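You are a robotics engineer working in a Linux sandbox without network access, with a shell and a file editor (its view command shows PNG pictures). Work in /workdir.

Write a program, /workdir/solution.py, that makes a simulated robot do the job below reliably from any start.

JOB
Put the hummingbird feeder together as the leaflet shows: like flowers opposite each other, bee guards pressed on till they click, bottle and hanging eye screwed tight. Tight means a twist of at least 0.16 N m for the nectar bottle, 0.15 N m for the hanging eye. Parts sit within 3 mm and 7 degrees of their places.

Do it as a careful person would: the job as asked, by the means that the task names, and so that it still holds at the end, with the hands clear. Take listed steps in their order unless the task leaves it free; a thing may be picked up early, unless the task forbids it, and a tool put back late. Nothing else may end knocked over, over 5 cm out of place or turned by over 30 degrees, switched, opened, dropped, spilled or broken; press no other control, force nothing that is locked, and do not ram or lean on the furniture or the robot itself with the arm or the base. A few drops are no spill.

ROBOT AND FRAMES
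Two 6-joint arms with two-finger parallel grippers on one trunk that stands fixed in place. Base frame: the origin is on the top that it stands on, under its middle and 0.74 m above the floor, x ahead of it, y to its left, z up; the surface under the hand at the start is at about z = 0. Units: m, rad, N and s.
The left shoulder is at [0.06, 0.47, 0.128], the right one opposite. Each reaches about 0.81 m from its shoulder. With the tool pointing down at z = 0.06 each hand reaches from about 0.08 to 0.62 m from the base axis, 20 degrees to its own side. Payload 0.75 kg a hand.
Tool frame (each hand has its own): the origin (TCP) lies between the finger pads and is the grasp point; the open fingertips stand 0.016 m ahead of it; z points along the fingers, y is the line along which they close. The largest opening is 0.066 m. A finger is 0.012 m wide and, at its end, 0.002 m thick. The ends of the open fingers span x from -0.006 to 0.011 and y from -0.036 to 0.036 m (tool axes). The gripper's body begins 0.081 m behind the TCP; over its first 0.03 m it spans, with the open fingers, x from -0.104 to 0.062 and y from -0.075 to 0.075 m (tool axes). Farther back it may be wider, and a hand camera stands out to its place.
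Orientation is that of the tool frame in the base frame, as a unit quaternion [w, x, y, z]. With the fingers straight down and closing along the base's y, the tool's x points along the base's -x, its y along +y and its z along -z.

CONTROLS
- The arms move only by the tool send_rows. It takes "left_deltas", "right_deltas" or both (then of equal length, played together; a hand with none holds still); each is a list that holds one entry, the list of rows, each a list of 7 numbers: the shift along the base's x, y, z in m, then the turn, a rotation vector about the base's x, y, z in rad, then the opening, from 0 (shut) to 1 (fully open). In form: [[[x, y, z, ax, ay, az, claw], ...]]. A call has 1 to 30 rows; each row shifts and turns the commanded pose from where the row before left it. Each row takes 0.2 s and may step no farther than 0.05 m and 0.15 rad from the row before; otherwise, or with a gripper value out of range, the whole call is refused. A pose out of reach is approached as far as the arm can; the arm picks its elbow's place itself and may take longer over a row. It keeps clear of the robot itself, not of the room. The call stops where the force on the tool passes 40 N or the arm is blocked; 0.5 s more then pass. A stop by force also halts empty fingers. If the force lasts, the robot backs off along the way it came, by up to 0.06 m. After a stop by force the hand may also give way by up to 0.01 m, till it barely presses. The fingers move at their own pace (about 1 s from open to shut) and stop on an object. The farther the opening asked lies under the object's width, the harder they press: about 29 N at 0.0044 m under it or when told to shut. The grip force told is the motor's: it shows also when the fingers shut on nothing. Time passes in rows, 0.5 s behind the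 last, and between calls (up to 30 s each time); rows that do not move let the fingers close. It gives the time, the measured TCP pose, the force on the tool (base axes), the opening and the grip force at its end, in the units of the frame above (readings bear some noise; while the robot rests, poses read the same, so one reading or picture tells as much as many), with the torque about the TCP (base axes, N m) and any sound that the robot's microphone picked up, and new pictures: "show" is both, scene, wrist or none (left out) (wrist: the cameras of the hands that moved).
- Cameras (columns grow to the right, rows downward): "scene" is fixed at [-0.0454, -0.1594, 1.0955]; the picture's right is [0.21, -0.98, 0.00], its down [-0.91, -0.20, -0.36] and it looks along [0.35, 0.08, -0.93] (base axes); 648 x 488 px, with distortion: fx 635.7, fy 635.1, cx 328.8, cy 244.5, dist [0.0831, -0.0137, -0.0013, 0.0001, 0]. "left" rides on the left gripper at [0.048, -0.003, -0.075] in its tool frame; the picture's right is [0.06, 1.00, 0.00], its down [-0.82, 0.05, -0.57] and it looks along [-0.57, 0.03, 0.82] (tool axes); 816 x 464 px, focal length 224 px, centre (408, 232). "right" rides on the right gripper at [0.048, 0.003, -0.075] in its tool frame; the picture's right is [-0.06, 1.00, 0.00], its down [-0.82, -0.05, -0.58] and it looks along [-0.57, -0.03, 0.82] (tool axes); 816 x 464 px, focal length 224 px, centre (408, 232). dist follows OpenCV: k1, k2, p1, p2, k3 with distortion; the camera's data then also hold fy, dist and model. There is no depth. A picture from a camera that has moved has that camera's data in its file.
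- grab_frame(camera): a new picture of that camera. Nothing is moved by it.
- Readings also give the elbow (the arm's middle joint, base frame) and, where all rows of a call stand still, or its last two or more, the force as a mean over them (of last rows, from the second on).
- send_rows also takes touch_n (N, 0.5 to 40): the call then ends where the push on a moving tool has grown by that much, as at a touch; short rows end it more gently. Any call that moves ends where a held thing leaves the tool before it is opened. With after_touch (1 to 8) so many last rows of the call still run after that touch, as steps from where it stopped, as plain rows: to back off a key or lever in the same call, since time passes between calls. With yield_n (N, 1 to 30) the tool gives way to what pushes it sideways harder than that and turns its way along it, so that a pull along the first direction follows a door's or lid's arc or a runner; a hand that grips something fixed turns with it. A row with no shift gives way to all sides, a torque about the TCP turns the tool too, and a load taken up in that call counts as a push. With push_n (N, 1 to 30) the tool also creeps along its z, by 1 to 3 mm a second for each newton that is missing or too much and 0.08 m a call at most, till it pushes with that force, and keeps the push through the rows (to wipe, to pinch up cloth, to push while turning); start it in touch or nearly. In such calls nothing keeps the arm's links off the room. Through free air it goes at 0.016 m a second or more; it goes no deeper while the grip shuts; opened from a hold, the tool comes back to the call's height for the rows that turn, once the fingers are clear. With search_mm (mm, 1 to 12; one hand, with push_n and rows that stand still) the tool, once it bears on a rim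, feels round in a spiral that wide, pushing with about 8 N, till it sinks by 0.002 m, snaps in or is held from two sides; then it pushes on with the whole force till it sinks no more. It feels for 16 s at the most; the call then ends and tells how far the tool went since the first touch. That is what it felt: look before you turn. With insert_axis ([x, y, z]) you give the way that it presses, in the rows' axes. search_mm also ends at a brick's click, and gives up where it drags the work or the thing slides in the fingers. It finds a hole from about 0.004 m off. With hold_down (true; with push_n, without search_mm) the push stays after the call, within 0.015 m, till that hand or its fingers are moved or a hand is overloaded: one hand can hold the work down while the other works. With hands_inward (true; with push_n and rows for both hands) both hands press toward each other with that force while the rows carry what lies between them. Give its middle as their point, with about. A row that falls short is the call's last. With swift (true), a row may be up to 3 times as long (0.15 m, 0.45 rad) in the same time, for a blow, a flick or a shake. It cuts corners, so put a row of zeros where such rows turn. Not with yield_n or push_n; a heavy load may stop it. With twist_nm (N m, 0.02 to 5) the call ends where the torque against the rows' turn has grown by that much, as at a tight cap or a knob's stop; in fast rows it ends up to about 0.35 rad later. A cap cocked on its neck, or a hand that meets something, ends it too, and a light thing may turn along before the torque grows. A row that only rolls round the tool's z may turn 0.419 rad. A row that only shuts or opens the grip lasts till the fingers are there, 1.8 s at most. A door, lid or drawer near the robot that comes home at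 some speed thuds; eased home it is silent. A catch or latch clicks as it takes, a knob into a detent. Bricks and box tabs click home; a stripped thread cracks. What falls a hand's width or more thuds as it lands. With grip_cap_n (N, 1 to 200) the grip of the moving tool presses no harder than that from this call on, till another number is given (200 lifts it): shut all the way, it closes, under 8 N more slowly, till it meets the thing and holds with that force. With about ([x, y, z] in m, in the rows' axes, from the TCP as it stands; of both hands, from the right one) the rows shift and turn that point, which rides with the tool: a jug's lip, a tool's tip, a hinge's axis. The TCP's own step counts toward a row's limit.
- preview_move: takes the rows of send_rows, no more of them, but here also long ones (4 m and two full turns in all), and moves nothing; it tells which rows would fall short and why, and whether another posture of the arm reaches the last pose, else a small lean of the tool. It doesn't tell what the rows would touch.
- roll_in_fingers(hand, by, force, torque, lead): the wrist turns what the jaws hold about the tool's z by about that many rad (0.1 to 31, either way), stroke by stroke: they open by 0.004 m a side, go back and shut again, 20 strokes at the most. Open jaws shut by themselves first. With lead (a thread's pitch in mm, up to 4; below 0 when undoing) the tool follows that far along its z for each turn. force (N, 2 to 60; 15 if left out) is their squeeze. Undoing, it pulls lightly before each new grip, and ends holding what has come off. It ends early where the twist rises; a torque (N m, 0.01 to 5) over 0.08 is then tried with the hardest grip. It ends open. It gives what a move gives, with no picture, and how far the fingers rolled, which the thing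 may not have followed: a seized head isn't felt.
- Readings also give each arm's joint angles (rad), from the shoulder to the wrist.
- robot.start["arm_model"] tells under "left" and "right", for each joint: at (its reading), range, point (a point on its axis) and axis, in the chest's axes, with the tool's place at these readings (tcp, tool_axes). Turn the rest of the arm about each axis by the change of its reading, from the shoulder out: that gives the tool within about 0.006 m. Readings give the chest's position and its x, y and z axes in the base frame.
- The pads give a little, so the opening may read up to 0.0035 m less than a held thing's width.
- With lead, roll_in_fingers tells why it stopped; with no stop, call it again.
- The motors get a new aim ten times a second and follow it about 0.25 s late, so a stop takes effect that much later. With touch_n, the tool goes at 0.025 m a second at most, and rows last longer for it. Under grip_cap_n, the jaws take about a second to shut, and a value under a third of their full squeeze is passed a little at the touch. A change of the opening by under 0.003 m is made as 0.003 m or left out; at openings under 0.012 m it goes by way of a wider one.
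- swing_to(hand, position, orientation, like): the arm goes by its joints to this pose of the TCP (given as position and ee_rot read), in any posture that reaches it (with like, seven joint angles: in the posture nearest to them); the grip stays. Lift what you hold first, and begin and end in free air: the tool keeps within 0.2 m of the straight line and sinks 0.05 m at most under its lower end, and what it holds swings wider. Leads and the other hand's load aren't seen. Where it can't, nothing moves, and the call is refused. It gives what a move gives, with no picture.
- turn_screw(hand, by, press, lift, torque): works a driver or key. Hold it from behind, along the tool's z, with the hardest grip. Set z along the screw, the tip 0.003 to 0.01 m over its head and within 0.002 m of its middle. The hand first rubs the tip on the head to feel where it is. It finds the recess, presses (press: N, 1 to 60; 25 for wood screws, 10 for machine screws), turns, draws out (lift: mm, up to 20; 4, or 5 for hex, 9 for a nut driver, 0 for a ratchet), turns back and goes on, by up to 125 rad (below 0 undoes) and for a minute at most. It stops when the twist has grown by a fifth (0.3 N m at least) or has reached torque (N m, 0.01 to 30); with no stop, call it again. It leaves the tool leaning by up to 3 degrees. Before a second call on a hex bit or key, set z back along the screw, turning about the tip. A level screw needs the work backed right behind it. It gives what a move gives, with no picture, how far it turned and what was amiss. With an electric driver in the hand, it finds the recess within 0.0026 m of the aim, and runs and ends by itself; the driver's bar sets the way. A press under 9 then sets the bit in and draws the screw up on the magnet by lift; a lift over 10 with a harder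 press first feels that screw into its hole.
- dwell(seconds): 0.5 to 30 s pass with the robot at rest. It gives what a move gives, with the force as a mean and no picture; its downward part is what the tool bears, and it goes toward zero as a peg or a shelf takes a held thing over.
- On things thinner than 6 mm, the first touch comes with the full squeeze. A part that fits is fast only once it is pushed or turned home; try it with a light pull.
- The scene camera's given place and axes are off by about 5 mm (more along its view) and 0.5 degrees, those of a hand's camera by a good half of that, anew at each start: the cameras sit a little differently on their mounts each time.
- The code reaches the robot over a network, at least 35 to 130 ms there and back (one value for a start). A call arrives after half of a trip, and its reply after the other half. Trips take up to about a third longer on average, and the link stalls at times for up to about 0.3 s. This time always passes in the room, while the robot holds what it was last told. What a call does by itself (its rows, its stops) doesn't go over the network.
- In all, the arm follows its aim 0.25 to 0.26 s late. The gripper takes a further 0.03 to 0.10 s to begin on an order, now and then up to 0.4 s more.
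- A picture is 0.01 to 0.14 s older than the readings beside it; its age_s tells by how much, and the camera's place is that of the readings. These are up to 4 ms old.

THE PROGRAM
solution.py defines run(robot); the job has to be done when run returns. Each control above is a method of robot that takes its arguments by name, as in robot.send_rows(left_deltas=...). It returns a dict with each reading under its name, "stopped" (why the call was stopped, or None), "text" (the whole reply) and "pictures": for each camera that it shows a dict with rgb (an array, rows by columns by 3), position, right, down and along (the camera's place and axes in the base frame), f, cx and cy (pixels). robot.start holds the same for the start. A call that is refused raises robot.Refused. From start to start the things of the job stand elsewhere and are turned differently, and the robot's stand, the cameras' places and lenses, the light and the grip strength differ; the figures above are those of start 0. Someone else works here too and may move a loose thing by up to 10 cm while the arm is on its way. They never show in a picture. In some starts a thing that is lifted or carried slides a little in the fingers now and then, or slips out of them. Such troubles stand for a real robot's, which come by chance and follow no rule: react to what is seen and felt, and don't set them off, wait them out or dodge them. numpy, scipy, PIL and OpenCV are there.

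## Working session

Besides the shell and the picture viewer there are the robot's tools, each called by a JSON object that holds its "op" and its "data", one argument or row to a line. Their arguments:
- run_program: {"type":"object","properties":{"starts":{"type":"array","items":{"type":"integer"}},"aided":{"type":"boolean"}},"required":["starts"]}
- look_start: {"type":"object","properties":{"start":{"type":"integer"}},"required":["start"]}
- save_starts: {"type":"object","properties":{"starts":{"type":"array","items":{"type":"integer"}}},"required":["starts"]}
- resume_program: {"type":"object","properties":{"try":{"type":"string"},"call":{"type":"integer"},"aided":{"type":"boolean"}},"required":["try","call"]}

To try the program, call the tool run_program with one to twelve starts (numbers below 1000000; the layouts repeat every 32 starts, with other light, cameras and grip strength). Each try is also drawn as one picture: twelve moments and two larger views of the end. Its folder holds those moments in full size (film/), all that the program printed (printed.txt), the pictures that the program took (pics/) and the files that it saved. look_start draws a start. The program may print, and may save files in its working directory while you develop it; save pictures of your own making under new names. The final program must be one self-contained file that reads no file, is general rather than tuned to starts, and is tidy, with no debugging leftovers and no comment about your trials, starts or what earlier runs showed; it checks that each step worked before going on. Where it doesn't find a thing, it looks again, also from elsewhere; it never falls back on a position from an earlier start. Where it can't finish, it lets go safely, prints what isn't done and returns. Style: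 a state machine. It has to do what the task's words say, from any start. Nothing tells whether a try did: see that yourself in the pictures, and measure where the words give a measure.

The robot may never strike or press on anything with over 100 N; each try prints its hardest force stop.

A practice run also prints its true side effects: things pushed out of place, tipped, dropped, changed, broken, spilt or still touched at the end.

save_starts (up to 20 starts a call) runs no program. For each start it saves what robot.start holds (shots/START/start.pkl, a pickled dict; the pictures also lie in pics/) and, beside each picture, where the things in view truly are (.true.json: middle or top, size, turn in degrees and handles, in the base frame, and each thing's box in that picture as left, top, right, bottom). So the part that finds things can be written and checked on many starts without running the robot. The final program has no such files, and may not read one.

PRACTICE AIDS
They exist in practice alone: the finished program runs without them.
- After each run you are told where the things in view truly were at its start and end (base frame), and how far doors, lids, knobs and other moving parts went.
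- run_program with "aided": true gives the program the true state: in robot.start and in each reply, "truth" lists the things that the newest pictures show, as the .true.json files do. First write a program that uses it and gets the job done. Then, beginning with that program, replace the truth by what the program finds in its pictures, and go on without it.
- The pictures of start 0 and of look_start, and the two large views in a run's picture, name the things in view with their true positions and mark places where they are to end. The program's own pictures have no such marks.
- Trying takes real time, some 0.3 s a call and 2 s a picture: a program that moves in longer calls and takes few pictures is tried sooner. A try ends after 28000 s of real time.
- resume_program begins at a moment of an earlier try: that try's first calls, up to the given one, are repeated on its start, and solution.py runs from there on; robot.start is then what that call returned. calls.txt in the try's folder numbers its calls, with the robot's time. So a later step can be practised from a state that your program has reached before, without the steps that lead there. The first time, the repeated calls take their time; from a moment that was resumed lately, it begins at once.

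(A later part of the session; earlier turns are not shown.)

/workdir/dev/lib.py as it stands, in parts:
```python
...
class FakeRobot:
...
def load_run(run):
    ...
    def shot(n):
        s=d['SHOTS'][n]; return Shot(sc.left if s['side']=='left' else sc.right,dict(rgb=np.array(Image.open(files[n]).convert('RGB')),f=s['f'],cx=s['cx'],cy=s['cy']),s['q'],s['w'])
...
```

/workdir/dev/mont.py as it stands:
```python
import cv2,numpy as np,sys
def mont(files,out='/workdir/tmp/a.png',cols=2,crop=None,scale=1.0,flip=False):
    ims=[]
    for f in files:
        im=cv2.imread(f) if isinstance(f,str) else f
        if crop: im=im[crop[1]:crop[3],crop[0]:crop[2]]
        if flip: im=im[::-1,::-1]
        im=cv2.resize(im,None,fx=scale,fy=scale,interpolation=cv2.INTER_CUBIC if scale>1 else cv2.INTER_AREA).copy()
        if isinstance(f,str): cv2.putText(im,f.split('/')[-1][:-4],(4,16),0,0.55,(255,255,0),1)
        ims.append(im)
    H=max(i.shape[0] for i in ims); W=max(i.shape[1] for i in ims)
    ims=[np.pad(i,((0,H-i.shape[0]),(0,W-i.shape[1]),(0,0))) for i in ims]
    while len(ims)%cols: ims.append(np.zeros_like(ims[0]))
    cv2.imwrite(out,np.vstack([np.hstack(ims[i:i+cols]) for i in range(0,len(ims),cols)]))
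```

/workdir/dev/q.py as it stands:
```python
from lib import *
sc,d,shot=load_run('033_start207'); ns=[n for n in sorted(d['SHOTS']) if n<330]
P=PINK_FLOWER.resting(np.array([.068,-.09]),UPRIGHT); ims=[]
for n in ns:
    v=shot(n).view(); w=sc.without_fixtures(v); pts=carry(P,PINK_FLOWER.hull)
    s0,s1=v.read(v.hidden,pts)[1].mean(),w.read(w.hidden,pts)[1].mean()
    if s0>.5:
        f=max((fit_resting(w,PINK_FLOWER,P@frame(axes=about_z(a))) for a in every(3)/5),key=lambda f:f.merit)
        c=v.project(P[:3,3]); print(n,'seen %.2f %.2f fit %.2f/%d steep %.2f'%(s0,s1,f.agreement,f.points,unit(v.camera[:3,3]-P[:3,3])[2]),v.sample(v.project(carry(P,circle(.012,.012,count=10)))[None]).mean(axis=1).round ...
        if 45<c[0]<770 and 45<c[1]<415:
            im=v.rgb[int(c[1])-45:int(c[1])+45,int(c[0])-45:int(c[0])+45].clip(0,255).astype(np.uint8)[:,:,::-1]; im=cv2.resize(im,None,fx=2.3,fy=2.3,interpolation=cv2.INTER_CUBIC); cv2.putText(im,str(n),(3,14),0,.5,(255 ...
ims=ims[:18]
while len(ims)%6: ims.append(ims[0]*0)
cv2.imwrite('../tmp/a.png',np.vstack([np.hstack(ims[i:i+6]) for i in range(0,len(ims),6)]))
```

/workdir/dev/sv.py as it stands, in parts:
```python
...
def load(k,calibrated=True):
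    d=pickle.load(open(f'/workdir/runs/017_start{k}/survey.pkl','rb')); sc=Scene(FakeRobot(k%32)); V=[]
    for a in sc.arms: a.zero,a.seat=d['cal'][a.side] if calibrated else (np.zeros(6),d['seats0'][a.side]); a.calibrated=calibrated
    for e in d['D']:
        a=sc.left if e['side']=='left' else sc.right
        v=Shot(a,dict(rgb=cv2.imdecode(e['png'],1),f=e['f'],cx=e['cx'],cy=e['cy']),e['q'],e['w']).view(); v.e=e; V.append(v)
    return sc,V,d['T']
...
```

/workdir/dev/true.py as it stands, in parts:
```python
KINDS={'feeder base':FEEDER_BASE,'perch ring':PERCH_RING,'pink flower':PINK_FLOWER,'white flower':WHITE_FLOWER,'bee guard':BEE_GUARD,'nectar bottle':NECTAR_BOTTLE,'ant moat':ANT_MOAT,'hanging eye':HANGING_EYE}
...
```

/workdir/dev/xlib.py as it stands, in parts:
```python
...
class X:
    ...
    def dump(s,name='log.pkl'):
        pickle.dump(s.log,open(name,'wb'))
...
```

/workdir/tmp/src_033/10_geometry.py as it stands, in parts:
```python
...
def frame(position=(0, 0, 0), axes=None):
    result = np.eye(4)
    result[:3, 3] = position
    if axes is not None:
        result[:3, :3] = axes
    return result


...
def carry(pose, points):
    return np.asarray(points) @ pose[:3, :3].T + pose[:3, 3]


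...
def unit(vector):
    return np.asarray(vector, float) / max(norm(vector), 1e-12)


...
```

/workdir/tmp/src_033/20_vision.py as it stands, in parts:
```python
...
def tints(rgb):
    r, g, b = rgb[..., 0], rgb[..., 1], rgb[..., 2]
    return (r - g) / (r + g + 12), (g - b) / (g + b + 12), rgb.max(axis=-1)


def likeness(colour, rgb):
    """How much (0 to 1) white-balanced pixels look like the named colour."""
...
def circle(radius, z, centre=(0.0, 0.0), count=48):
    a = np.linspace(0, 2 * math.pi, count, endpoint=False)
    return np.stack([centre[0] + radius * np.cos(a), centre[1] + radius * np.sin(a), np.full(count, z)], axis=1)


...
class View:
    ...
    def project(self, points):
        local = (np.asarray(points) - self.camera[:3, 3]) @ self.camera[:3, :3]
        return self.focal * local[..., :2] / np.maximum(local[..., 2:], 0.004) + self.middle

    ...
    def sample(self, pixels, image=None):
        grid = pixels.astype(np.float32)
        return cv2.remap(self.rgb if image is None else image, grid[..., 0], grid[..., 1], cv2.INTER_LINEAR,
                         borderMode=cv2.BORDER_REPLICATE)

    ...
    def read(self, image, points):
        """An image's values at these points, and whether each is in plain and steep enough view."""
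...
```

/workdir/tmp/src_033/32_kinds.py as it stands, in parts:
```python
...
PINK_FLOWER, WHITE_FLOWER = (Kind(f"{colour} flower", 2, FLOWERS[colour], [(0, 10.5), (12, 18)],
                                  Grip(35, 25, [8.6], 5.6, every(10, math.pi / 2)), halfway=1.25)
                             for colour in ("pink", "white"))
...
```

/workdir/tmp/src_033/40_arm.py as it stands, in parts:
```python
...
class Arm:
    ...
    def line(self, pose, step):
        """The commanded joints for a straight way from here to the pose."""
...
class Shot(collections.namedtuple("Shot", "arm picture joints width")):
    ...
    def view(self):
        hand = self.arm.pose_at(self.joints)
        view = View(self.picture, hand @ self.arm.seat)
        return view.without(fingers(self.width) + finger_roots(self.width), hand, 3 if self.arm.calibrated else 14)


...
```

```bash
cd /workdir; cat src/55_scene.py src/80_machine.py; cat src/30_parts.py; cat dev/build.sh; cat dev/ed.py
```

```text
# -------------------------------------------------------------------- scene

LOOKOUTS = [(0.25, -0.41, -70), (0.43, -0.36, 0), (0.27, -0.27, 0), (0.39, -0.13, 0),
            (0.22, -0.07, 70), (0.16, -0.22, 170)]
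SWEEP = np.array([(0.08, -0.22), (0.27, -0.46), (0.55, -0.4), (0.57, -0.22), (0.35, -0.25),
                  (0.18, -0.03), (0.5, -0.03), (0.5, 0.16), (0.38, 0.35), (0.16, 0.22)])
FIXTURE_SOLIDS = [lathe([(radius, z) for z in np.linspace(0, min(top, 0.3), 8)], (x, y), 16)
                  for x, y, radius, top in FIXTURES]
ANYHOW = [0.02, 0.02, 0.02, 0.05, 0.05, 0.05]
SWINGS = np.radians([12, -12, 24, -24, 36, -36, 50, -50])
ON_STUD = [0.001, 0.001, 0.001, 0.005, 0.005, 0.2]
LIKELY, SURE = 0.1, 0.3


class Scene:
    """What is known of the parts, and the arms that look at them."""

    def __init__(self, robot):
        self.link, self.room, self.chance = Link(robot), Room(), np.random.default_rng(0)
        self.left, self.right = self.arms = [Arm(self.link, self.room, side) for side in ("left", "right")]
        self.base, self.parts, self.unsure, self.tours = Part(FEEDER_BASE, np.eye(4)), [], [], 0

    def loose(self, *kinds):
        return [part for part in self.parts if part.kind in kinds and part.seat is None]

    def mounted(self, *kinds):
        return [part for part in self.base.riders if part.kind in kinds]

    def note(self, part, pose):
        part.pose = pose
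        self.room.things[part] = part.kind.cylinders(pose)
        for rider in part.riders:
            self.note(rider, pose @ rider.seat)

    def mount(self, part, seat):
        if part.seat is None:
            self.base.riders.append(part)
        part.seat = seat
        self.note(part, self.base.pose @ seat)

    def unmount(self, part):
        self.base.riders.remove(part)
        self.lift(part)

    def lift(self, part):
        for lifted in part.whole:
            self.room.things.pop(lifted, None)
        part.views = []

    def use(self, arm):
        """Sends the other arm home."""
        other = self.left if arm is self.right else self.right
        if norm((other.pose - other.home)[:3, 3]) > 0.08:
            other.travel(other.home)

    def tour(self):
        """Pictures of the whole table, each time from somewhat different places."""
        shots = []
        for arm in self.arms:
            self.use(arm)
            arm.opening = FULL_OPENING
            for lookout in LOOKOUTS:
                x, y, yaw = lookout + self.chance.uniform(-1, 1, 3) * [0.025, 0.025, 30] * (self.tours > 0)
                axes = hand_axes(math.radians(yaw) * arm.sense)
                poses = (frame([x, y * arm.sense, z], axes) for z in (0.22, 0.25, 0.28))
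                pose = next((p for p in poses if arm.ease(p) > 0.02 and self.room.gap(arm.outline(p)) > 0.03), None)
                if pose is not None:
                    arm.travel(pose)
                    shots.append(arm.shoot())
        self.tours += 1
        return shots

    def overlook(self, places):
        """A picture from right above each of the places that a camera gets to."""
        shots = []
        for place in places:
            options = ((arm, frame([*place[:2], z], hand_axes(yaw, pitch)) @ frame(-arm.seat[:3, 3]))
                       for pitch in (0.0, 0.3, 0.6) for z in (0.26, 0.32) for arm in self.arms[::-1]
                       for yaw in every(12, self.chance.uniform(-1.5, 0.0)))
            for arm, pose in options:
                if arm.ease(pose) > 0.1 and self.room.gap(arm.outline(pose)) > 0.03:
                    self.use(arm)
                    arm.travel(pose)
                    shots.append(arm.shoot())
                    break
        return shots

    def sweep(self):
        """Pictures from right above all of the table."""
        return self.overlook(SWEEP + self.chance.uniform(-0.03, 0.03, SWEEP.shape))

    def overlook_all(self):
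        """Pictures from above the places where a part seems to be, and above things that may hide a missing one."""
        hiders = [tall.place for tall in [self.base] + self.loose(NECTAR_BOTTLE, ANT_MOAT)]
        hiders.append(self.room.things["holder"][0][:2])
        return self.overlook(self.unsure + hiders * (self.missing(*LOOSE_KINDS) > 0))

    def stray(self, kind):
        """The space that a part fills which has come to lie anyhow on the base or in the moat, as cells; or None."""
        arm, colour = self.right, kind.shape.colour
        self.use(arm)
        arm.opening = FULL_OPENING
        for rise, radius in [(0.14, 0.05)] * len(self.mounted(ANT_MOAT)) + [(0.0, 0.11)]:
            views = []
            for pose in Calibration(arm).stations(shifted(self.base.pose, UP * rise), self.chance, 8):
                arm.travel(pose)
                views.append(self.without_fixtures(arm.look()))
            for rider in self.base.riders:
                if rider.shape.colour == colour:
                    views = [view.without(rider.shape.solids, rider.pose, 4) for view in views]
            cells = find_lump(views, colour, np.r_[self.base.place, 0.04 + rise], radius, self.room)
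            if len(cells) > 0.6 * (kind.radius / MM) ** 2:
                return cells
        return None

    def wanting(self, *kinds):
        """How many parts of these kinds are not on the base."""
        return sum(kind.count for kind in kinds) - len(self.mounted(*kinds))

    def missing(self, *kinds):
        return self.wanting(*kinds) - len(self.loose(*kinds))

    def fit_base(self, view, guess, doubt=NEARLY, reaches=(10, 6, 4, 3, 2)):
        """Fits the base where the parts on it leave it in view."""
        def solids(*kinds):
            return [carry(part.seat, part.kind.skin) for part in self.mounted(*kinds)]

        view = view.without(solids(PINK_FLOWER, WHITE_FLOWER), guess, 4, STEMS)
        view = view.without(solids(BEE_GUARD, NECTAR_BOTTLE, ANT_MOAT, HANGING_EYE), guess, 4)
        shape = RINGED_BASE if self.mounted(PERCH_RING) else BASE
        found = fit(view, shape, guess, doubt, reaches)
        if found.good(0.3) and not found.good(0.85):
            others = [fit(view, shape, shifted(found.pose, UP * rise), doubt, (4, 3, 2)) for rise in (0.004, -0.004)]
            found = max([found] + others, key=lambda option: option.agreement * (1.0 if option is found else 0.9))
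        return found

    def find_base(self, view, doubt):
        """The best fit of the base anywhere in a picture, however it is turned."""
        best = Fit(self.base.pose)
        for guess in [self.base.pose] + BASE_PATTERN.proposals(view, 2):
            rough = fit(view, ROUND_BASE, frame(guess[:3, 3], self.base.pose[:3, :3]), doubt, (25, 16, 10, 6, 4))
            if rough.points:
                guess = spun_to_spouts(view, rough.pose, self.mounted(*ON_SPOUTS))
                best = max(best, self.fit_base(view, guess, doubt, (6, 4, 3, 2)), key=lambda found: found.merit)
        return best

    def place_base(self, views, doubt):
        best = max((self.find_base(view, doubt) for view in views), key=lambda found: found.agreement * found.merit)
        if not best.good(0.45, 60):
            raise Trouble("the base is not to be seen")
        self.note(self.base, levelled(best.pose))

    def base_stands_as_in(self, views):
        fits = [self.fit_base(view, self.base.pose) for view in views]
        return any(found.good(0.6, 60) and norm((found.pose - self.base.pose)[:2, 3]) < 0.01 for found in fits)

    def calibrate(self, arm):
        """Calibrates an arm on the base; gives the pose from which it saw it best."""
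        self.use(arm)
        calibration, posts = Calibration(arm), []
        for count, agreement in ((8, 0.72), (4, 0.68), (4, 0.6)):
            for pose in calibration.stations(self.base.pose, self.chance, count):
                arm.travel(pose)
                view = arm.look()
                found = self.find_base(view, ANYHOW)
                if found.good(agreement, 100):
                    calibration.add(view, found)
                    self.note(self.base, calibration.solve().base)
                    posts.append((found.merit, pose))
            if len(posts) >= 7:
                calibration.measure_fingers()
                solution = calibration.solve()
                if solution.agreeing >= 7:
                    arm.calibrated = True
                    self.note(self.base, solution.base)
                    return max(posts, key=lambda post: post[0])[1]
        arm.zero, arm.seat = np.zeros(6), calibration.seat
        raise Trouble(f"the {arm.side} arm's pictures of the base do not agree")

    def calibrate_both(self):
        """Calibrates the arms, then makes them agree on the base where both have last seen it.

        The other parts have not been found yet, so room is left for low ones all round and for a standing bottle.
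        """
        x, y = self.base.place
        bottles = [(*spot[:2], 0.06, 0.15) for spot in circle(0.25, 0.0, (x, y), 14)]
        self.room.things["unseen"] = [(x, y, 0.5, 0.06)] + bottles
        posts, places = {}, {}
        for arm in self.arms:
            posts[arm], places[arm] = self.calibrate(arm), self.base.pose
        for arm in self.arms * 2:
            self.use(arm)
            arm.travel(posts[arm])
            self.place_base([arm.look()], ON_TABLE)
            if norm((self.base.pose - places[arm])[:2, 3]) < 0.004:
                break
            places[arm] = self.base.pose
        self.note(self.base, reconcile(places))
        del self.room.things["unseen"]

    def without_fixtures(self, view):
        return view.without([LEAFLET], self.room.panel, 4).without(FIXTURE_SOLIDS, np.eye(4))

    def survey(self, views):
        """Finds the leaflet, the base, the loose parts and the bottle holder."""
        if "holder" not in self.room.things:
            self.room.put_leaflet(find_leaflet(views))
        views = [self.without_fixtures(view) for view in views]
        self.place_base(views, ON_TABLE)
        for part in self.loose(*LOOSE_KINDS):
            self.lift(part)
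        self.parts, self.unsure, whole_views = [], [], views
        for part in self.base.whole:
            views = [view.without([part.kind.skin], part.pose) for view in views]
        holder = self.room.things.pop("holder", None)
        for kind in LOOSE_KINDS:
            doubtful = [part for part in self.mounted(kind) if not part.fast]
            count = kind.count - len(self.mounted(kind)) + len(doubtful)
            for score, part in find_parts(views, kind, count, self.room) if count else ():
                if score < SURE and (score > -0.1 or self.missing(kind)):
                    self.unsure.append(part.place)
                if score > (LIKELY if self.missing(kind) else SURE):
                    self.parts.append(part)
                    self.note(part, part.pose)
                    views = [view.without(kind.lying_shape.solids, part.pose) for view in views]
            if len(self.loose(kind) + self.mounted(kind)) > kind.count:
                self.unmount(doubtful[-1])
        self.put_holder(holder[0][:2] if holder else None, views)
        self.find_riders(whole_views)

    def find_riders(self, views):
        """Notes missing parts of the step at hand that turn out to rest on their places on the base."""
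        for kind in next((kinds for kinds in STEPS if self.wanting(*kinds)), ()):
            for seat in (frame(spot, about_z(spin)) for spot in RESTS[kind] for spin in every(8) / 2):
                if self.missing(kind) and all(norm((rider.seat - seat)[:3, 3]) > 0.011 for rider in self.base.riders):
                    score, part = support(views, Part(kind, self.base.pose @ seat))
                    found = inverse(self.base.pose) @ part.pose
                    if score > SURE and norm((found - seat)[:2, 3]) < 0.005:
                        self.mount(part, frame(seat[:3, 3], found[:3, :3]))

    def put_holder(self, place, views):
        """The holder is under a bottle that stands at first; while no bottle is seen, one is allowed for in it."""
        standing = [bottle for bottle in self.loose(NECTAR_BOTTLE) if bottle.upright]
        if place is None:
            place = standing[0].place if standing else find_holder(views)
        self.room.things["holder"] = [(*place, 0.04, 0.15 if self.missing(NECTAR_BOTTLE) else 0.017)]
        for bottle in standing:
            self.note(bottle, frame([*bottle.place, HOLDER_FLOOR * (norm(bottle.place - place) < 0.02)]))

    def sight(self, arm, part):
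        """Looks at a part, a loose one if need be also around its place, and notes where it is."""
        def away(found):
            return norm(Part(part.kind, found.pose).place - part.place)

        view = arm.look()
        if part is self.base:
            found = self.fit_base(view, part.pose, ON_TABLE, WIDE)
        elif part.seat is not None:
            found = self.fit_on_thread(view, part)
        else:
            found = fit_close(view, part.kind, part.pose, part.views)
            part.views = [*part.views[-2:], view]
            others = [] if found.good(0.55) else sightings(view, part.kind)
            better = [other for other in others if other.good(max(found.agreement + 0.15, 0.55)) and away(other) < 0.03]
            found = min(better, key=away, default=found)
        if not found.good(0.35):
            raise Trouble(f"the {part.kind.name} is not where it was")
        self.note(part, levelled(found.pose) if part is self.base else found.pose)

    def fit_on_thread(self, view, part):
        """The moat, or else the bottle, tells where the feeder stands; the eye's own outline tells how it is turned."""
        under = self.mounted(NECTAR_BOTTLE, ANT_MOAT)[-1]
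        clear = view if part is under else view.without(EYE.solids, part.pose)
        found = fit(clear, under.shape, under.pose, HIGH_UP, WIDE)
        if found.good(0.35):
            self.note(self.base, shifted(self.base.pose, (found.pose - under.pose)[:3, 3]))
            if part is not under:
                fits = [fit(view, part.close_shape, part.pose @ frame(axes=about_z(spin)), ON_STUD, WIDE[2:])
                        for spin in wrap(every(6)) / 2]
                found = max(fits, key=lambda option: option.merit * (2 + option.pose[:3, 0] @ part.pose[:3, 0]))
                self.mount(part, frame(part.seat[:3, 3], self.base.pose[:3, :3].T @ found.pose[:3, :3]))
        return found

    def in_hand(self, arm, part, held, view):
        """A part's pose in the hand, as the picture shows it; it may have swung about the pads."""
        def fitted(swing):
            guess = arm.pose @ frame(part.grip.pad, about_y(swing)) @ frame(-part.grip.pad) @ held
            if shape is GUARD and part.upright:
                return fit_holes(view, SIEVE, guess, 0.0025)
            return fit(view, shape, guess, doubt, WIDE if shape is CAP else (8, 4, 3, 2), arm.pose[:3, :3])

        shape = part.close_shape
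        doubt = [0.002, 0.001, 0.002, 0.04 if shape is RING else 0.01, 0.04, 0.03]
        found = self.fit_base(view, arm.pose @ held) if part is self.base else fitted(0.0)
        if part.kind not in (FEEDER_BASE, NECTAR_BOTTLE) and not found.good(0.6):
            other = max(map(fitted, SWINGS), key=lambda option: option.merit)
            found = other if other.good(max(found.agreement + 0.2, 0.6)) else found
        return inverse(arm.pose) @ found.pose if found.good(0.35) else held


# ------------------------------------------------------------ state machine

State = enum.Enum("State", "CALIBRATE SURVEY RING FLOWERS GUARDS BOTTLE MOAT EYE FINISH RECOVER")
MOST_FASTENINGS, MOST_TROUBLES, MOST_MOVES = 2, 9, 40
SETBACKS = (Trouble, ValueError, LookupError, ArithmeticError, cv2.error)


class Job:
    """Each state makes one move and names the next state; any trouble leads to RECOVER and a new survey."""

    def __init__(self, robot):
        self.scene = Scene(robot)
        self.handling = Handling(self.scene)
        self.mounting = Mounting(self.scene, self.handling)
        self.visits, self.troubles, self.fastenings = (collections.Counter() for _ in range(3))
        self.shots = None

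    def run(self):
        state = State.CALIBRATE
        while state:
            self.visits[state] += 1
            try:
                state = getattr(self, state.name.lower())() if self.visits[state] <= MOST_MOVES else self.finish()
            except Surprise:
                continue
            except SETBACKS as trouble:
                print(f"{state.name}: {trouble}")
                self.troubles[state] += 1
                state = State.RECOVER if self.troubles[state] <= MOST_TROUBLES else self.finish()

    def next_loose(self, *kinds):
        """The part of these kinds to take next, or None if all are on."""
        if not self.scene.wanting(*kinds):
            return None
        if not self.scene.loose(*kinds):
            strays = [kind for kind in kinds if kind in SMALL_KINDS and self.scene.missing(kind)]
            if not any(map(self.handling.rescue, strays)):
                self.handling.uncover()
            raise Trouble(f"no loose {' or '.join(kind.name for kind in kinds)} is to be seen")
        return min(self.scene.loose(*kinds), key=lambda part: self.scene.right.distance(part.place))

    def advance(self, kinds, mount, fasten):
        """Makes one move towards having these parts on and fast; False if they are."""
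        resting = [part for part in self.scene.mounted(*kinds) if not part.fast]
        part = resting[0] if resting else self.next_loose(*kinds)
        if resting and part.kind in SMALL_KINDS and self.fastenings[part] >= MOST_FASTENINGS:
            self.scene.unmount(part)
            self.handling.rescue(part.kind)
            raise Trouble(f"the {part.kind.name} has to be put on anew")
        for_ring = PERCH_RING in kinds and not resting
        arm, reach = (self.scene.left, RING_REACH) if for_ring else (self.scene.right, WORK_REACH)
        if part and not self.handling.stage(arm, reach):
            self.fastenings[part] += bool(resting)
            (fasten if resting else mount)(part)
        return part is not None

    def calibrate(self):
        shots = self.scene.tour()
        self.scene.place_base([shot.view() for shot in shots], ANYHOW)
        self.scene.calibrate_both()
        self.shots = shots if self.scene.base_stands_as_in([shot.view() for shot in shots]) else None
        return State.SURVEY

    def survey(self):
        shots, self.shots = self.shots or self.scene.tour(), None
        self.scene.survey([shot.view() for shot in shots])
        for further in (self.scene.overlook_all, self.scene.sweep, self.scene.overlook_all):
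            if self.scene.missing(*LOOSE_KINDS) or self.scene.unsure and further != self.scene.sweep:
                shots += further()
                self.scene.survey([shot.view() for shot in shots])
        return State.RING

    def ring(self):
        busy = self.advance([PERCH_RING], self.mounting.ring, self.mounting.brush)
        return State.RING if busy else State.FLOWERS

    def flowers(self):
        busy = self.advance([PINK_FLOWER, WHITE_FLOWER], self.mounting.flower, self.mounting.recheck)
        return State.FLOWERS if busy else State.GUARDS

    def guards(self):
        busy = self.advance([BEE_GUARD], self.mounting.guard, self.mounting.press)
        return State.GUARDS if busy else State.BOTTLE

    def bottle(self):
        busy = self.advance([NECTAR_BOTTLE], self.mounting.bottle, self.mounting.screw_again)
        return State.BOTTLE if busy else State.MOAT

    def moat(self):
        busy = self.advance([ANT_MOAT], self.mounting.moat, self.mounting.recheck)
        return State.MOAT if busy else State.EYE

    def eye(self):
        busy = self.advance([HANGING_EYE], self.mounting.eye, self.mounting.screw_again)
        return State.EYE if busy else State.FINISH

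    def recover(self):
        self.handling.free_hands()
        return State.SURVEY if self.visits[State.SURVEY] else State.CALIBRATE

    def finish(self):
        try:
            self.handling.free_hands()
        except SETBACKS as trouble:
            print(f"The hands did not get home: {trouble}")
        left = [kind.name for kind in LOOSE_KINDS if sum(part.fast for part in self.scene.mounted(kind)) < kind.count]
        print(f"Not done: {', '.join(left)}." if left else "The feeder is put together.")


def run(robot):
    Job(robot).run()


# -------------------------------------------------------------------- parts

MM = 0.001
FULL_OPENING = 0.066
SPOUTS = [np.array([0.052 * math.cos(a), 0.052 * math.sin(a), 0.0]) for a in np.radians([45, 135, 225, 315])]
SPOUT_TOP, COLLAR_TOP, STUD_END = 0.055, 0.047, 0.175
RING_SEAT, FLOWER_SEAT, GUARD_REST, GUARD_SEAT = 0.012, 0.034, 0.048, 0.046
BOTTLE_SEAT, MOAT_SEAT, EYE_SEAT = 0.034, 0.156, 0.167


def turned(*profile, centre=(0.0, 0.0), count=48):
    """A round solid from (radius, height) pairs in millimetres."""
    return lathe(np.array(profile) * MM, centre, count)


COLLAR = turned((23.5, 34), (23.5, 47))
FLANGE = turned((76, 6), (76, 11), count=72)
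ROUND_BASE = Shape("red", [FLANGE, turned((72, 11), (72, 28.5), (68.4, 34), count=72), COLLAR],
                   [circle(0.019, COLLAR_TOP)])
SPOUT = Shape("red", [turned((4, 46), (4, 54), (3, 55), count=16)], [circle(0.0016, SPOUT_TOP, count=12)])
STEMS, BORES = ([points + spout for spout in SPOUTS] for points in (SPOUT.solids[0], SPOUT.holes[0]))
BASE = Shape("red", ROUND_BASE.solids + STEMS, ROUND_BASE.holes + BORES)
RINGED_BASE = Shape("red", [turned((73.5, 22.7), (72, 28.5), (68.4, 34), count=72), COLLAR] + STEMS, BASE.holes)


def hoop(profile, count, corners=3):
    """A ring with this cross-section, (radius, height) pairs in millimetres, as convex pieces."""
    return [np.array([[r * math.cos(a), r * math.sin(a), z] for r, z in profile
                      for a in np.linspace(k, k + 1, corners) * 2 * math.pi / count]) * MM for k in range(count)]


def tube(radius, z, thickness):
    return circle(thickness, 0, (radius, z), 8)[:, :2]


PETALS = circle(0.01155, 0, count=5)
BLOSSOM = [turned((6.85, 5.7), (6.85, 11.6), centre=petal, count=14) for petal in PETALS]
FLOWERS = {name: Shape(colour, BLOSSOM + [turned((10.5, 0), (10.5, 12), count=20)],
                       [circle(0.00485, z, count=16) for z in (0.012, 0.0)])
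           for name, colour in (("pink", "pink"), ("white", "ivory"))}
GUARD = Shape("yellow", [turned((7.85, 0), (7.85, 10.9), (4.2, 14.5), count=24)], [circle(0.0049, 0.0, count=16)])
SIEVE = Shape("yellow", [], [circle(0.0008, 0.0145, hole, 6) for hole in circle(0.00265, 0, count=6)])
MOAT = Shape("green", [turned((23.4, 0), (27.7, 17.2))], [circle(0.0045, 0.011, count=16)])
SPOKE = np.array([[r, y, z] for r in (78, 97) for y in (-2.6, 2.6) for z in (0.8, 4)]) * MM
RING = Shape("green", hoop([(74.3, 0), (74.3, 11.7), (78.2, 11.7), (78.2, 0)], 24) + hoop(tube(97.4, 2.6, 2.5), 24)
             + [SPOKE @ about_z(k * math.pi / 4).T for k in range(8)])
EYE_RING_HEIGHT = 0.0307
EYE = Shape("black", [turned((11.4, -0.2), (11.4, 11.5), (7.5, 17.5), count=24)]
            + [piece[:, [0, 2, 1]] + UP * EYE_RING_HEIGHT for piece in hoop(tube(14, 0, 3.5), 12, 2)])
CLOSE_EYE = Shape("dim", EYE.solids)
CAP = Shape("glossy red", [turned((23, 119), (23, 122)), turned((3.5, 122), (3.5, 141), count=16)])
STUD = Shape("red", [turned((3.5, -8), (3.5, 0), count=16)])
GLASS = [turned((17.8, 0.3), (17.8, 15), count=24), turned((20.8, 17.4), (20.8, 26.3), count=24),
         turned((20.8, 26.3), (27.5, 47), (27.5, 113.3), (22.6, 119), count=24)]
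WHOLE_BOTTLE = Shape("glass", CAP.solids + [turned((22.8, 14.7), (22.8, 17.4))] + GLASS)
LEAFLET_LEAN = math.radians(27)
LEAFLET = np.array([[0.0, y, z] for y in np.linspace(-0.215, 0.215, 20) for z in np.linspace(-0.005, 0.305, 16)])


def mirrored(points, opening):
    return [(np.array(points) * MM + [0, opening / 2, 0]) * [1, side, 1] for side in (-1, 1)]


def fingers(opening):
    return mirrored([[8.4, -0.1, 15.2], [-1.5, -0.1, 15.2], [8.4, 1.6, 15.2],
                     [19.1, 27, -40], [-21.4, 5.4, -40], [-21.4, 27, -40]], opening)


def finger_roots(opening):
    return mirrored([[27, 17, -40], [27, 300, -40], [-24, 4, -40],
                     [-30, 4, -55], [-200, 4, -60], [-200, 300, -60]], opening)
#!/bin/bash
cd /workdir; cat src/[0-8]*.py dev/true.py dev/aid.py dev/$1.py > solution.py; python3 -c "import ast;ast.parse(open('solution.py').read())"
def sub(f,a,b,n=1):
    f='/workdir/'+f; s=open(f).read(); assert a in s,(f,a); open(f,'w').write(s.replace(a,b,n))
def between(f,a,b,new):
    f='/workdir/'+f; s=open(f).read(); i=s.index(a); j=s.index(b,i) if b else len(s); open(f,'w').write(s[:i]+new+s[j:])
```

```bash
cd /workdir; ls runs | tr '\n' ' ' | cut -c1-3000; echo; du -sh runs; ls runs/033_start207; cd dev; OMP_NUM_THREADS=1 python3 q.py
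```

```text
002_start1 004_start0 005_start0 006_start27 006_start4 006_start7 007_start4 008_start1 008_start15 009_start15 010_start1 010_start15 011_start1 011_start15 012_start15 013_start11 013_start27 014_start11 014_start27 015_start27 015_start7 016_start7 017_start14 017_start28 017_start33 017_start35 017_start37 017_start42 017_start47 017_start50 017_start56 017_start9 018_start1 018_start27 018_start7 019_start13 019_start28 019_start3 019_start7 020_start0 020_start13 020_start22 020_start28 020_start3 020_start7 021_start0 021_start28 021_start7 022_start32 022_start45 022_start49 022_start60 022_start67 022_start74 023_start32 023_start37 023_start42 023_start49 024_start1 024_start11 024_start12 024_start14 024_start2 024_start4 024_start5 024_start6 024_start8 024_start9 025_start1 025_start15 025_start16 025_start18 025_start19 025_start2 025_start20 025_start21 025_start23 025_start24 025_start25 025_start9 026_start0 026_start1 026_start20 026_start24 026_start25 026_start26 026_start27 026_start29 026_start3 026_start30 026_start31 026_start7 027_start1 027_start10 027_start13 027_start17 027_start20 027_start22 027_start26 027_start27 027_start28 027_start3 027_start31 027_start7 028_start100 028_start103 028_start105 028_start106 028_start107 028_start109 028_start110 028_start114 028_start121 028_start123 028_start127 028_start98 029_start128 029_start129 029_start131 029_start132 029_start133 029_start134 029_start136 029_start140 029_start143 029_start144 029_start145 029_start147 030_start100 030_start132 030_start35 030_start39 030_start45 030_start54 030_start57 030_start62 031_start148 031_start149 031_start150 031_start151 031_start152 031_start154 031_start155 031_start156 031_start157 031_start158 031_start164 031_start167 032_start192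 032_start193 032_start194 032_start195 032_start196 032_start197 032_start198 032_start199 032_start200 032_start201 032_start202 032_start203 033_start196 033_start204 033_start205 033_start206 033_start207 033_start208 033_start209 033_start210 033_start211 033_start212 033_start213 033_start214 

18G	runs
calls.txt
film
film.png
log.txt
lump1044.pkl
lump1149.pkl
lump228.pkl
lump323.pkl
lump424.pkl
lump525.pkl
lump626.pkl
lump728.pkl
lump831.pkl
lump940.pkl
o0111_green.jpg
o0113_green.jpg
o0118_green.jpg
o0120_base.jpg
o0120_green.jpg
o0122_base.jpg
o0122_green.jpg
o0128_base.jpg
o0128_green.jpg
o0131_base.jpg
o0133_base.jpg
o0138_base.jpg
o0140_base.jpg
o0147_base.jpg
o0149_ivory.jpg
o0151_ivory.jpg
o0156_ivory.jpg
o0158_base.jpg
o0158_ivory.jpg
o0158_spout.jpg
o0165_ivory.jpg
o0169_base.jpg
o0169_ivory.jpg
o0171_pink.jpg
o0173_pink.jpg
o0178_pink.jpg
o0180_base.jpg
o0180_pink.jpg
o0180_spout.jpg
o0184_pink.jpg
o0188_base.jpg
o0188_pink.jpg
o0190_ivory.jpg
o0192_ivory.jpg
o0197_ivory.jpg
o0199_base.jpg
o0199_ivory.jpg
o0199_spout.jpg
o0201_base.jpg
o0201_ivory.jpg
o0201_spout.jpg
o0207_ivory.jpg
o0211_base.jpg
o0211_ivory.jpg
o0230_glass.jpg
o0232_glass.jpg
o0237_glass.jpg
o0239_glass.jpg
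o0245_glass.jpg
o0325_green.jpg
o0327_green.jpg
o0333_green.jpg
o0335_green.jpg
o0343_green.jpg
o0426_base.jpg
o0428_base.jpg
o0434_base.jpg
o0436_base.jpg
o0442_base.jpg
o0528_glass.jpg
o0530_glass.jpg
o0536_glass.jpg
o0539_glass.jpg
o0544_glass.jpg
o0628_green.jpg
o0630_green.jpg
o0637_green.jpg
o0639_green.jpg
o0645_green.jpg
o0730_glass.jpg
o0732_glass.jpg
o0734_glass.jpg
o0740_glass.jpg
o0742_glass.jpg
o0748_glass.jpg
o0833_base.jpg
o0835_base.jpg
o0842_base.jpg
o0844_base.jpg
o0852_base.jpg
o0942_green.jpg
o0944_green.jpg
o0950_green.jpg
o0952_green.jpg
o0957_green.jpg
o1047_glass.jpg
o1049_glass.jpg
o1055_glass.jpg
o1057_glass.jpg
o1065_glass.jpg
o1151_green.jpg
o1153_green.jpg
o1159_green.jpg
o1161_green.jpg
o1168_green.jpg
pics
printed.txt
rec.pkl
solution.py
texts.txt
26 seen 1.00 1.00 fit 0.12/77 steep 0.91 [[195. 149. 142.]]
60 seen 1.00 1.00 fit 0.36/95 steep 0.61 [[210. 179. 167.]]
70 seen 1.00 1.00 fit 0.00/73 steep 1.00 [[180. 149. 133.]]
88 seen 1.00 1.00 fit 0.11/54 steep 0.91 [[196. 155. 152.]]
100 seen 1.00 1.00 fit 0.00/70 steep 1.00 [[181. 153. 135.]]
103 seen 1.00 1.00 fit 0.28/60 steep 0.66 [[230. 170. 166.]]
273 seen 1.00 1.00 fit 0.07/75 steep 0.89 [[201. 158. 149.]]
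```

```bash
cd /workdir/dev; cat true.py | head -40; cat > q2.py <<'E'
from lib import *
import os
rows=[]
for run in sorted(os.listdir('../runs')):
    if not os.path.exists(f'../runs/{run}/rec.pkl') or int(run[:3])<26: continue
    try: sc,d,shot=load_run(run)
    except Exception as e: continue
    ns=sorted(d['SHOTS'])
    first=[n for n in ns[:14] if d['SHOTS'][n]['side']=='left'][:6]+[n for n in ns[:12] if d['SHOTS'][n]['side']=='right'][:6]
    for n in first:
        v=shot(n).view()
        for o in d['SHOTS'][n]['truth'] or []:
            k=KINDS.get(o['name'])
            if k in (PINK_FLOWER,WHITE_FLOWER):
                c=np.array(o['centre']); P=frame([c[0],c[1],0])
                if v.read(v.hidden,carry(P,k.hull))[1].mean()<.99: continue
                steep=unit(v.camera[:3,3]-P[:3,3])[2]
                a=np.median(v.sample(v.project(carry(P,circle(.010,.012,count=20)))[None])[0],axis=0)
                w=np.median(v.sample(v.project(carry(P,circle(.034,.0,count=30)))[None])[0],axis=0)
                rows.append((run,n,k is PINK_FLOWER,steep,a,w))
pickle.dump(rows,open('../tmp/pink.pkl','wb')); print(len(rows))
E
OMP_NUM_THREADS=1 timeout 550 python3 q2.py
```

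```text
KINDS={'feeder base':FEEDER_BASE,'perch ring':PERCH_RING,'pink flower':PINK_FLOWER,'white flower':WHITE_FLOWER,'bee guard':BEE_GUARD,'nectar bottle':NECTAR_BOTTLE,'ant moat':ANT_MOAT,'hanging eye':HANGING_EYE}
def true_pose(o):
    k=KINDS[o['name']]; yaw=math.radians(o['yaw']); t=math.radians(o['tilt']); c=np.array(o['centre'])
    if t<.3: return frame([*c[:2],o['foot_top_z'][0]],about_z(yaw))
    R=about_z(yaw-math.pi/2)@about_y(t)@about_z(math.pi/2) if k is HANGING_EYE else about_z(yaw)@about_y(t)
    return frame(c-R@k.middle,R)
def furnish_scene(sc,T):
    sc.room.things={}; sc.parts=[]
    for o in T:
        c=np.array(o['centre']); d=np.array([math.cos(math.radians(o['yaw'])),math.sin(math.radians(o['yaw']))]); n=o['name']
        if n=='leaflet': sc.room.things[n]=[(*(c[:2]+d*s+np.array([-d[1],d[0]])*t),.035,h) for s in np.linspace(-.19,.19,14) for t,h in ((-.062,.06),(-.04,.12),(-.02,.18),(0,.27))]
        elif n=='bottle holder': sc.room.things[n]=[(*c[:2],.04,.017)]
        else:
            p=Part(KINDS[n],true_pose(o)); sc.parts.append(p); sc.note(p,p.pose)
            if p.kind is FEEDER_BASE: sc.base=p
985
```

```bash
cd /workdir/dev; cat > q3.py <<'E'
from lib import *
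R=pickle.load(open('../tmp/pink.pkl','rb'))
im=np.full((900,1100,3),255,np.uint8)
def px(w,s): return int(100+ (w+.1)*2000), int(450-s*2000)
for x in np.arange(-.1,.41,.05): cv2.line(im,px(x,-.2),px(x,.22),(220,220,220)); cv2.putText(im,'%.2f'%x,px(x,-.2),0,.4,(0,0,0))
for y in np.arange(-.2,.23,.05): cv2.line(im,px(-.1,y),px(.4,y),(220,220,220)); cv2.putText(im,'%.2f'%y,px(-.14,y),0,.4,(0,0,0))
for run,n,pk,st,a,w in R:
    x,y,b=tints(a); cv2.circle(im,px(x,y),3,(200,0,200) if pk else (200,120,0),-1)
    x,y,b=tints(w); cv2.circle(im,px(x,y),2,(0,140,0),-1)
    if pk and likeness('pink',a)<.5: print(run,n,round(st,2),a.round(),w.round(),np.round(tints(a),3),np.round(tints(w),3))
cv2.imwrite('../tmp/a.png',im)
E
python3 q3.py
```

```text
026_start20 13 0.62 [206. 181. 177.] [198. 176. 158.] [  0.062   0.011 206.068] [  0.058   0.05  198.027]
026_start25 20 0.72 [190. 136. 113.] [195. 163. 120.] [  0.158   0.088 189.91 ] [  0.086   0.148 195.402]
026_start25 24 0.76 [197. 140. 128.] [192. 155. 112.] [  0.164   0.044 197.35 ] [  0.101   0.154 191.607]
026_start25 24 0.98 [164. 125.  97.] [192. 162. 121.] [  0.127   0.121 163.699] [  0.083   0.138 192.322]
026_start25 26 0.7 [186. 145. 117.] [191. 155. 113.] [  0.121   0.101 186.205] [  0.102   0.15  191.279]
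026_start25 26 0.84 [147.  95.  94.] [192. 159. 121.] [  0.205   0.007 147.452] [  0.092   0.129 191.694]
026_start29 7 0.61 [169. 116. 106.] [168. 132.  97.] [  0.178   0.043 168.636] [  0.115   0.143 167.84 ]
026_start29 13 0.73 [205. 148. 149.] [204. 170. 134.] [  0.156  -0.003 204.552] [  0.089   0.114 204.455]
026_start29 15 0.6 [207. 159. 145.] [200. 168. 131.] [  0.125   0.047 206.862] [  0.086   0.117 200.348]
026_start29 20 0.63 [155. 114.  93.] [158. 118.  90.] [  0.144   0.098 154.582] [  0.141   0.127 158.265]
026_start3 24 0.75 [203. 149. 146.] [220. 180. 143.] [  0.149   0.007 202.527] [  0.096   0.109 219.681]
026_start7 13 0.63 [219. 178. 156.] [221. 185. 156.] [  0.1     0.062 218.654] [  0.085   0.083 220.556]
026_start7 22 0.98 [200. 142. 141.] [194. 164. 129.] [  0.165   0.003 200.233] [  0.082   0.113 194.413]
026_start7 22 0.81 [168. 125. 104.] [180. 148. 110.] [  0.142   0.086 167.733] [  0.091   0.141 179.508]
027_start1 7 0.62 [189. 128. 127.] [171. 132.  97.] [  0.184   0.003 188.765] [  0.123   0.144 170.715]
027_start10 15 0.66 [184. 132. 121.] [193. 157. 125.] [  0.158   0.044 184.285] [  0.101   0.109 193.303]
027_start20 13 0.62 [207. 181. 175.] [198. 177. 156.] [  0.066   0.015 207.189] [  0.053   0.062 198.012]
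027_start22 7 0.62 [199. 137. 140.] [175. 138.  97.] [  0.177  -0.009 199.172] [  0.113   0.168 174.9  ]
027_start7 13 0.63 [220. 181. 156.] [220. 186. 154.] [  0.095   0.071 219.66 ] [  0.082   0.091 219.955]
027_start7 22 0.82 [190. 137. 132.] [181. 149. 111.] [  0.156   0.018 189.711] [  0.095   0.14  180.864]
028_start100 17 0.59 [205. 167. 152.] [189. 156. 121.] [  0.097   0.046 204.549] [  0.092   0.12  188.78 ]
028_start100 19 0.76 [219. 172. 150.] [196. 159. 114.] [  0.117   0.065 219.096] [  0.103   0.158 196.282]
028_start100 23 0.76 [162. 128.  97.] [167. 128.  90.] [  0.111   0.13  162.087] [  0.127   0.162 166.906]
028_start100 25 0.69 [166. 127. 106.] [156. 122.  87.] [  0.127   0.089 166.014] [  0.118   0.156 155.798]
028_start103 13 0.63 [205. 166. 150.] [202. 173. 142.] [  0.102   0.049 204.603] [  0.074   0.095 201.555]
028_start105 11 0.68 [200. 161. 134.] [211. 183. 146.] [  0.106   0.086 200.218] [  0.068   0.11  211.321]
028_start106 15 0.66 [199. 175. 167.] [207. 197. 157.] [  0.063   0.021 199.012] [  0.024   0.108 206.976]
028_start107 18 0.74 [201. 162. 142.] [185. 153. 115.] [  0.103   0.062 200.71 ] [  0.092   0.136 185.244]
028_start107 20 0.92 [202. 146. 131.] [196. 160. 118.] [  0.156   0.053 202.077] [  0.097   0.146 195.879]
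028_start107 22 0.72 [221. 177. 158.] [199. 163. 120.] [  0.108   0.052 220.806] [  0.097   0.146 198.975]
028_start107 24 0.68 [178. 122. 107.] [175. 136.  94.] [  0.181   0.062 178.396] [  0.121   0.177 175.374]
028_start107 26 0.64 [186. 130. 122.] [183. 142. 101.] [  0.17    0.031 186.425] [  0.12    0.163 182.626]
028_start110 13 0.69 [216. 154. 148.] [220. 185. 143.] [  0.162   0.022 216.415] [  0.084   0.124 220.153]
028_start114 20 0.66 [183. 122. 113.] [160. 123.  82.] [  0.191   0.04  183.08 ] [  0.125   0.191 160.302]
028_start98 13 0.67 [204. 160. 130.] [204. 173. 127.] [  0.117   0.099 203.617] [  0.079   0.148 203.861]
028_start98 22 0.82 [240. 195. 199.] [214. 185. 144.] [  0.101  -0.011 239.987] [  0.071   0.118 213.974]
029_start129 7 0.62 [189. 133. 128.] [177. 140. 101.] [  0.166   0.02  188.913] [  0.114   0.151 177.088]
029_start129 11 0.87 [207. 158. 157.] [183. 148. 107.] [  0.13    0.003 207.387] [  0.104   0.152 183.485]
029_start129 18 0.79 [209. 160. 163.] [190. 158. 120.] [  0.129  -0.012 208.763] [  0.091   0.129 190.44 ]
029_start129 22 0.75 [217. 181. 180.] [195. 165. 132.] [  0.089   0.003 217.388] [  0.08    0.106 194.727]
029_start129 24 0.73 [214. 169. 172.] [196. 166. 130.] [  0.115  -0.008 214.107] [  0.081   0.117 196.395]
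029_start131 23 0.74 [211. 157. 153.] [243. 208. 152.] [  0.142   0.014 211.176] [  0.076   0.149 243.218]
029_start132 18 0.6 [225. 202. 193.] [221. 197. 184.] [  0.052   0.023 225.032] [  0.055   0.033 220.511]
029_start132 20 0.77 [210. 177. 157.] [208. 178. 144.] [  0.083   0.057 210.134] [  0.073   0.102 207.726]
029_start132 22 0.59 [214. 198. 191.] [214. 197. 182.] [  0.038   0.016 214.091] [  0.04    0.04  214.196]
029_start132 24 0.77 [183. 125. 127.] [178. 144. 103.] [  0.182  -0.01  182.848] [  0.102   0.158 177.501]
029_start132 26 0.7 [188. 136. 127.] [177. 142. 102.] [  0.154   0.035 187.942] [  0.104   0.157 176.502]
029_start136 18 0.88 [208. 172. 183.] [203. 180. 144.] [  0.092  -0.03  208.386] [  0.059   0.107 203.491]
029_start147 9 0.69 [189. 134. 136.] [175. 140. 101.] [  0.163  -0.007 189.222] [  0.109   0.155 175.019]
030_start100 11 0.82 [174. 129. 114.] [175. 144. 103.] [  0.141   0.059 173.735] [  0.097   0.156 175.49 ]
030_start100 17 0.59 [200. 148. 145.] [194. 162. 126.] [  0.144   0.012 200.024] [  0.087   0.12  194.12 ]
030_start100 19 0.76 [218. 163. 155.] [200. 162. 118.] [  0.14    0.026 218.456] [  0.101   0.153 200.247]
030_start100 21 0.59 [195. 154. 141.] [201. 170. 142.] [  0.114   0.042 194.597] [  0.081   0.087 200.886]
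030_start100 23 0.76 [170. 130. 104.] [168. 129.  96.] [  0.128   0.106 169.819] [  0.126   0.141 167.906]
030_start100 25 0.69 [164. 126.  99.] [158. 119.  83.] [  0.126   0.114 164.164] [  0.133   0.169 157.628]
030_start132 18 0.6 [224. 201. 191.] [221. 197. 184.] [  0.053   0.025 224.21 ] [  0.055   0.034 220.766]
030_start132 20 0.76 [211. 178. 157.] [207. 177. 144.] [  0.083   0.06  211.339] [  0.075   0.098 206.831]
030_start132 22 0.59 [213. 197. 192.] [213. 196. 181.] [  0.038   0.012 213.15 ] [  0.041   0.04  213.302]
030_start132 26 0.7 [195. 138. 141.] [180. 144. 102.] [  0.166  -0.009 195.476] [  0.105   0.164 179.647]
030_start39 13 0.63 [213. 171. 161.] [208. 180. 146.] [  0.108   0.027 213.128] [  0.072   0.099 208.291]
030_start54 7 0.63 [208. 140. 143.] [180. 143. 102.] [  0.19   -0.01  208.352] [  0.111   0.158 180.055]
030_start57 20 0.73 [177. 121.  99.] [192. 154. 113.] [  0.179   0.094 177.002] [  0.104   0.149 191.659]
030_start57 22 0.59 [166. 119. 107.] [166. 134. 104.] [  0.16    0.049 166.357] [  0.104   0.118 166.382]
030_start57 24 0.77 [175. 124. 105.] [174. 140. 100.] [  0.164   0.079 174.912] [  0.106   0.16  174.181]
030_start57 24 0.97 [135.  97.  75.] [192. 159. 118.] [  0.153   0.119 134.824] [  0.093   0.14  192.249]
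030_start57 26 0.71 [173. 124. 106.] [174. 136. 102.] [  0.157   0.075 172.759] [  0.117   0.139 173.873]
030_start57 26 0.85 [127.  82.  72.] [193. 152. 123.] [  0.206   0.061 127.184] [  0.115   0.102 193.203]
030_start62 13 0.59 [236. 181. 185.] [216. 185. 143.] [  0.129  -0.012 235.855] [  0.077   0.123 216.42 ]
031_start148 13 0.62 [198. 183. 180.] [187. 183. 174.] [  0.038   0.008 198.181] [  0.012   0.025 187.396]
031_start149 7 0.66 [163. 119.  85.] [154. 114.  79.] [  0.149   0.159 163.243] [  0.143   0.17  153.521]
031_start149 18 0.91 [239. 176. 168.] [225. 181. 140.] [  0.149   0.022 239.015] [  0.106   0.121 225.136]
031_start149 20 0.6 [147. 100.  75.] [148. 110.  76.] [  0.179   0.137 146.613] [  0.142   0.167 147.754]
031_start149 24 0.75 [241. 190. 177.] [237. 200. 151.] [  0.116   0.034 240.948] [  0.083   0.134 237.321]
031_start151 24 0.67 [183. 130. 113.] [179. 143. 106.] [  0.164   0.064 182.588] [  0.11    0.141 179.293]
031_start151 26 0.63 [163. 108. 105.] [148. 114.  83.] [  0.194   0.015 163.133] [  0.126   0.149 148.482]
031_start154 13 0.6 [214. 160. 163.] [204. 171. 133.] [  0.139  -0.008 213.81 ] [  0.085   0.121 203.723]
031_start154 15 0.65 [214. 159. 161.] [193. 162. 122.] [  0.143  -0.005 213.75 ] [  0.086   0.134 193.411]
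031_start155 13 0.63 [215. 159. 151.] [197. 165. 127.] [  0.145   0.024 214.595] [  0.085   0.126 197.045]
031_start157 15 0.6 [199. 148. 135.] [193. 162. 127.] [  0.141   0.045 198.691] [  0.086   0.117 193.104]
031_start157 20 0.63 [165. 104.  94.] [149. 116.  80.] [  0.217   0.051 165.441] [  0.118   0.172 149.064]
031_start158 13 0.59 [213. 161. 161.] [200. 169. 130.] [  0.134  -0.    213.272] [  0.082   0.126 200.128]
031_start164 13 0.82 [175. 133. 116.] [179. 147. 106.] [  0.131   0.063 174.534] [  0.095   0.152 178.647]
031_start164 18 0.6 [174. 142. 111.] [182. 148. 108.] [  0.097   0.118 173.597] [  0.1     0.148 181.776]
031_start164 20 0.77 [170. 128. 107.] [176. 141.  99.] [  0.137   0.082 169.853] [  0.108   0.166 176.34 ]
031_start164 22 0.59 [187. 148. 126.] [187. 156. 118.] [  0.114   0.076 186.981] [  0.088   0.133 187.271]
031_start164 24 0.76 [181. 128. 124.] [174. 144. 103.] [  0.166   0.012 180.872] [  0.093   0.156 174.31 ]
031_start164 26 0.7 [178. 136. 112.] [166. 131.  94.] [  0.128   0.092 177.708] [  0.112   0.156 165.917]
031_start167 11 0.63 [212. 169. 161.] [208. 178. 144.] [  0.11    0.024 212.025] [  0.076   0.102 208.24 ]
033_start196 18 0.6 [204. 162. 156.] [162. 132.  98.] [  0.113   0.018 204.471] [  0.098   0.138 161.654]
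033_start196 20 0.76 [206. 150. 136.] [167. 130.  94.] [  0.152   0.045 205.505] [  0.12    0.153 167.126]
033_start196 22 0.59 [204. 170. 159.] [162. 134. 101.] [  0.088   0.035 204.393] [  0.092   0.134 162.137]
033_start196 24 0.77 [174. 126. 115.] [169. 134.  98.] [  0.155   0.04  173.742] [  0.111   0.146 168.614]
033_start196 26 0.7 [178. 122. 121.] [158. 127.  92.] [  0.18    0.003 177.83 ] [  0.106   0.152 158.225]
033_start206 13 0.69 [215. 157. 148.] [216. 176. 134.] [  0.151   0.029 214.977] [  0.098   0.132 215.99 ]
033_start207 13 0.72 [231. 170. 170.] [206. 172. 133.] [  0.149  -0.002 230.891] [  0.088   0.124 206.256]
033_start207 15 0.59 [221. 167. 170.] [200. 170. 135.] [  0.135  -0.007 221.485] [  0.078   0.11  199.672]
033_start207 22 0.94 [211. 171. 165.] [207. 172. 127.] [  0.101   0.016 210.591] [  0.091   0.146 207.358]
033_start207 26 0.91 [210. 169. 162.] [208. 173. 131.] [  0.105   0.019 209.742] [  0.089   0.135 208.01 ]
033_start207 28 0.98 [206. 164. 170.] [199. 167. 128.] [  0.11   -0.018 205.919] [  0.086   0.128 199.327]
033_start210 20 0.64 [193. 124. 125.] [161. 123.  83.] [  0.209  -0.004 192.611] [  0.126   0.186 160.908]
033_start211 9 0.69 [191. 151. 123.] [190. 150. 111.] [  0.112   0.098 190.518] [  0.112   0.145 189.748]
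033_start211 11 0.89 [172. 131. 104.] [198. 160. 118.] [  0.129   0.108 172.157] [  0.104   0.146 198.342]
033_start211 11 0.82 [190. 146. 119.] [203. 169. 125.] [  0.125   0.099 189.861] [  0.089   0.142 203.383]
033_start211 13 0.84 [182. 135. 125.] [178. 139. 100.] [  0.142   0.038 181.738] [  0.12    0.155 178.225]
033_start211 13 0.76 [190. 147. 128.] [187. 154. 116.] [  0.125   0.065 190.396] [  0.094   0.134 187.405]
033_start211 24 0.98 [169. 122. 109.] [190. 158. 119.] [  0.155   0.052 168.746] [  0.089   0.134 189.949]
033_start211 26 0.87 [198. 146. 149.] [181. 147. 106.] [  0.146  -0.011 197.685] [  0.098   0.157 180.522]
033_start211 26 0.85 [180. 144. 123.] [195. 164. 123.] [  0.106   0.078 180.119] [  0.084   0.138 195.458]
033_start212 11 0.59 [212. 147. 139.] [219. 193. 158.] [  0.177   0.026 211.998] [  0.061   0.098 218.859]
033_start212 13 0.62 [213. 191. 184.] [207. 182. 163.] [  0.054   0.018 212.875] [  0.062   0.053 206.953]
033_start213 7 0.66 [177. 135.  96.] [173. 134.  93.] [  0.131   0.16  177.478] [  0.122   0.171 173.423]
033_start213 24 0.75 [209. 162. 163.] [207. 180. 137.] [  0.122  -0.003 208.851] [  0.068   0.132 206.805]
```

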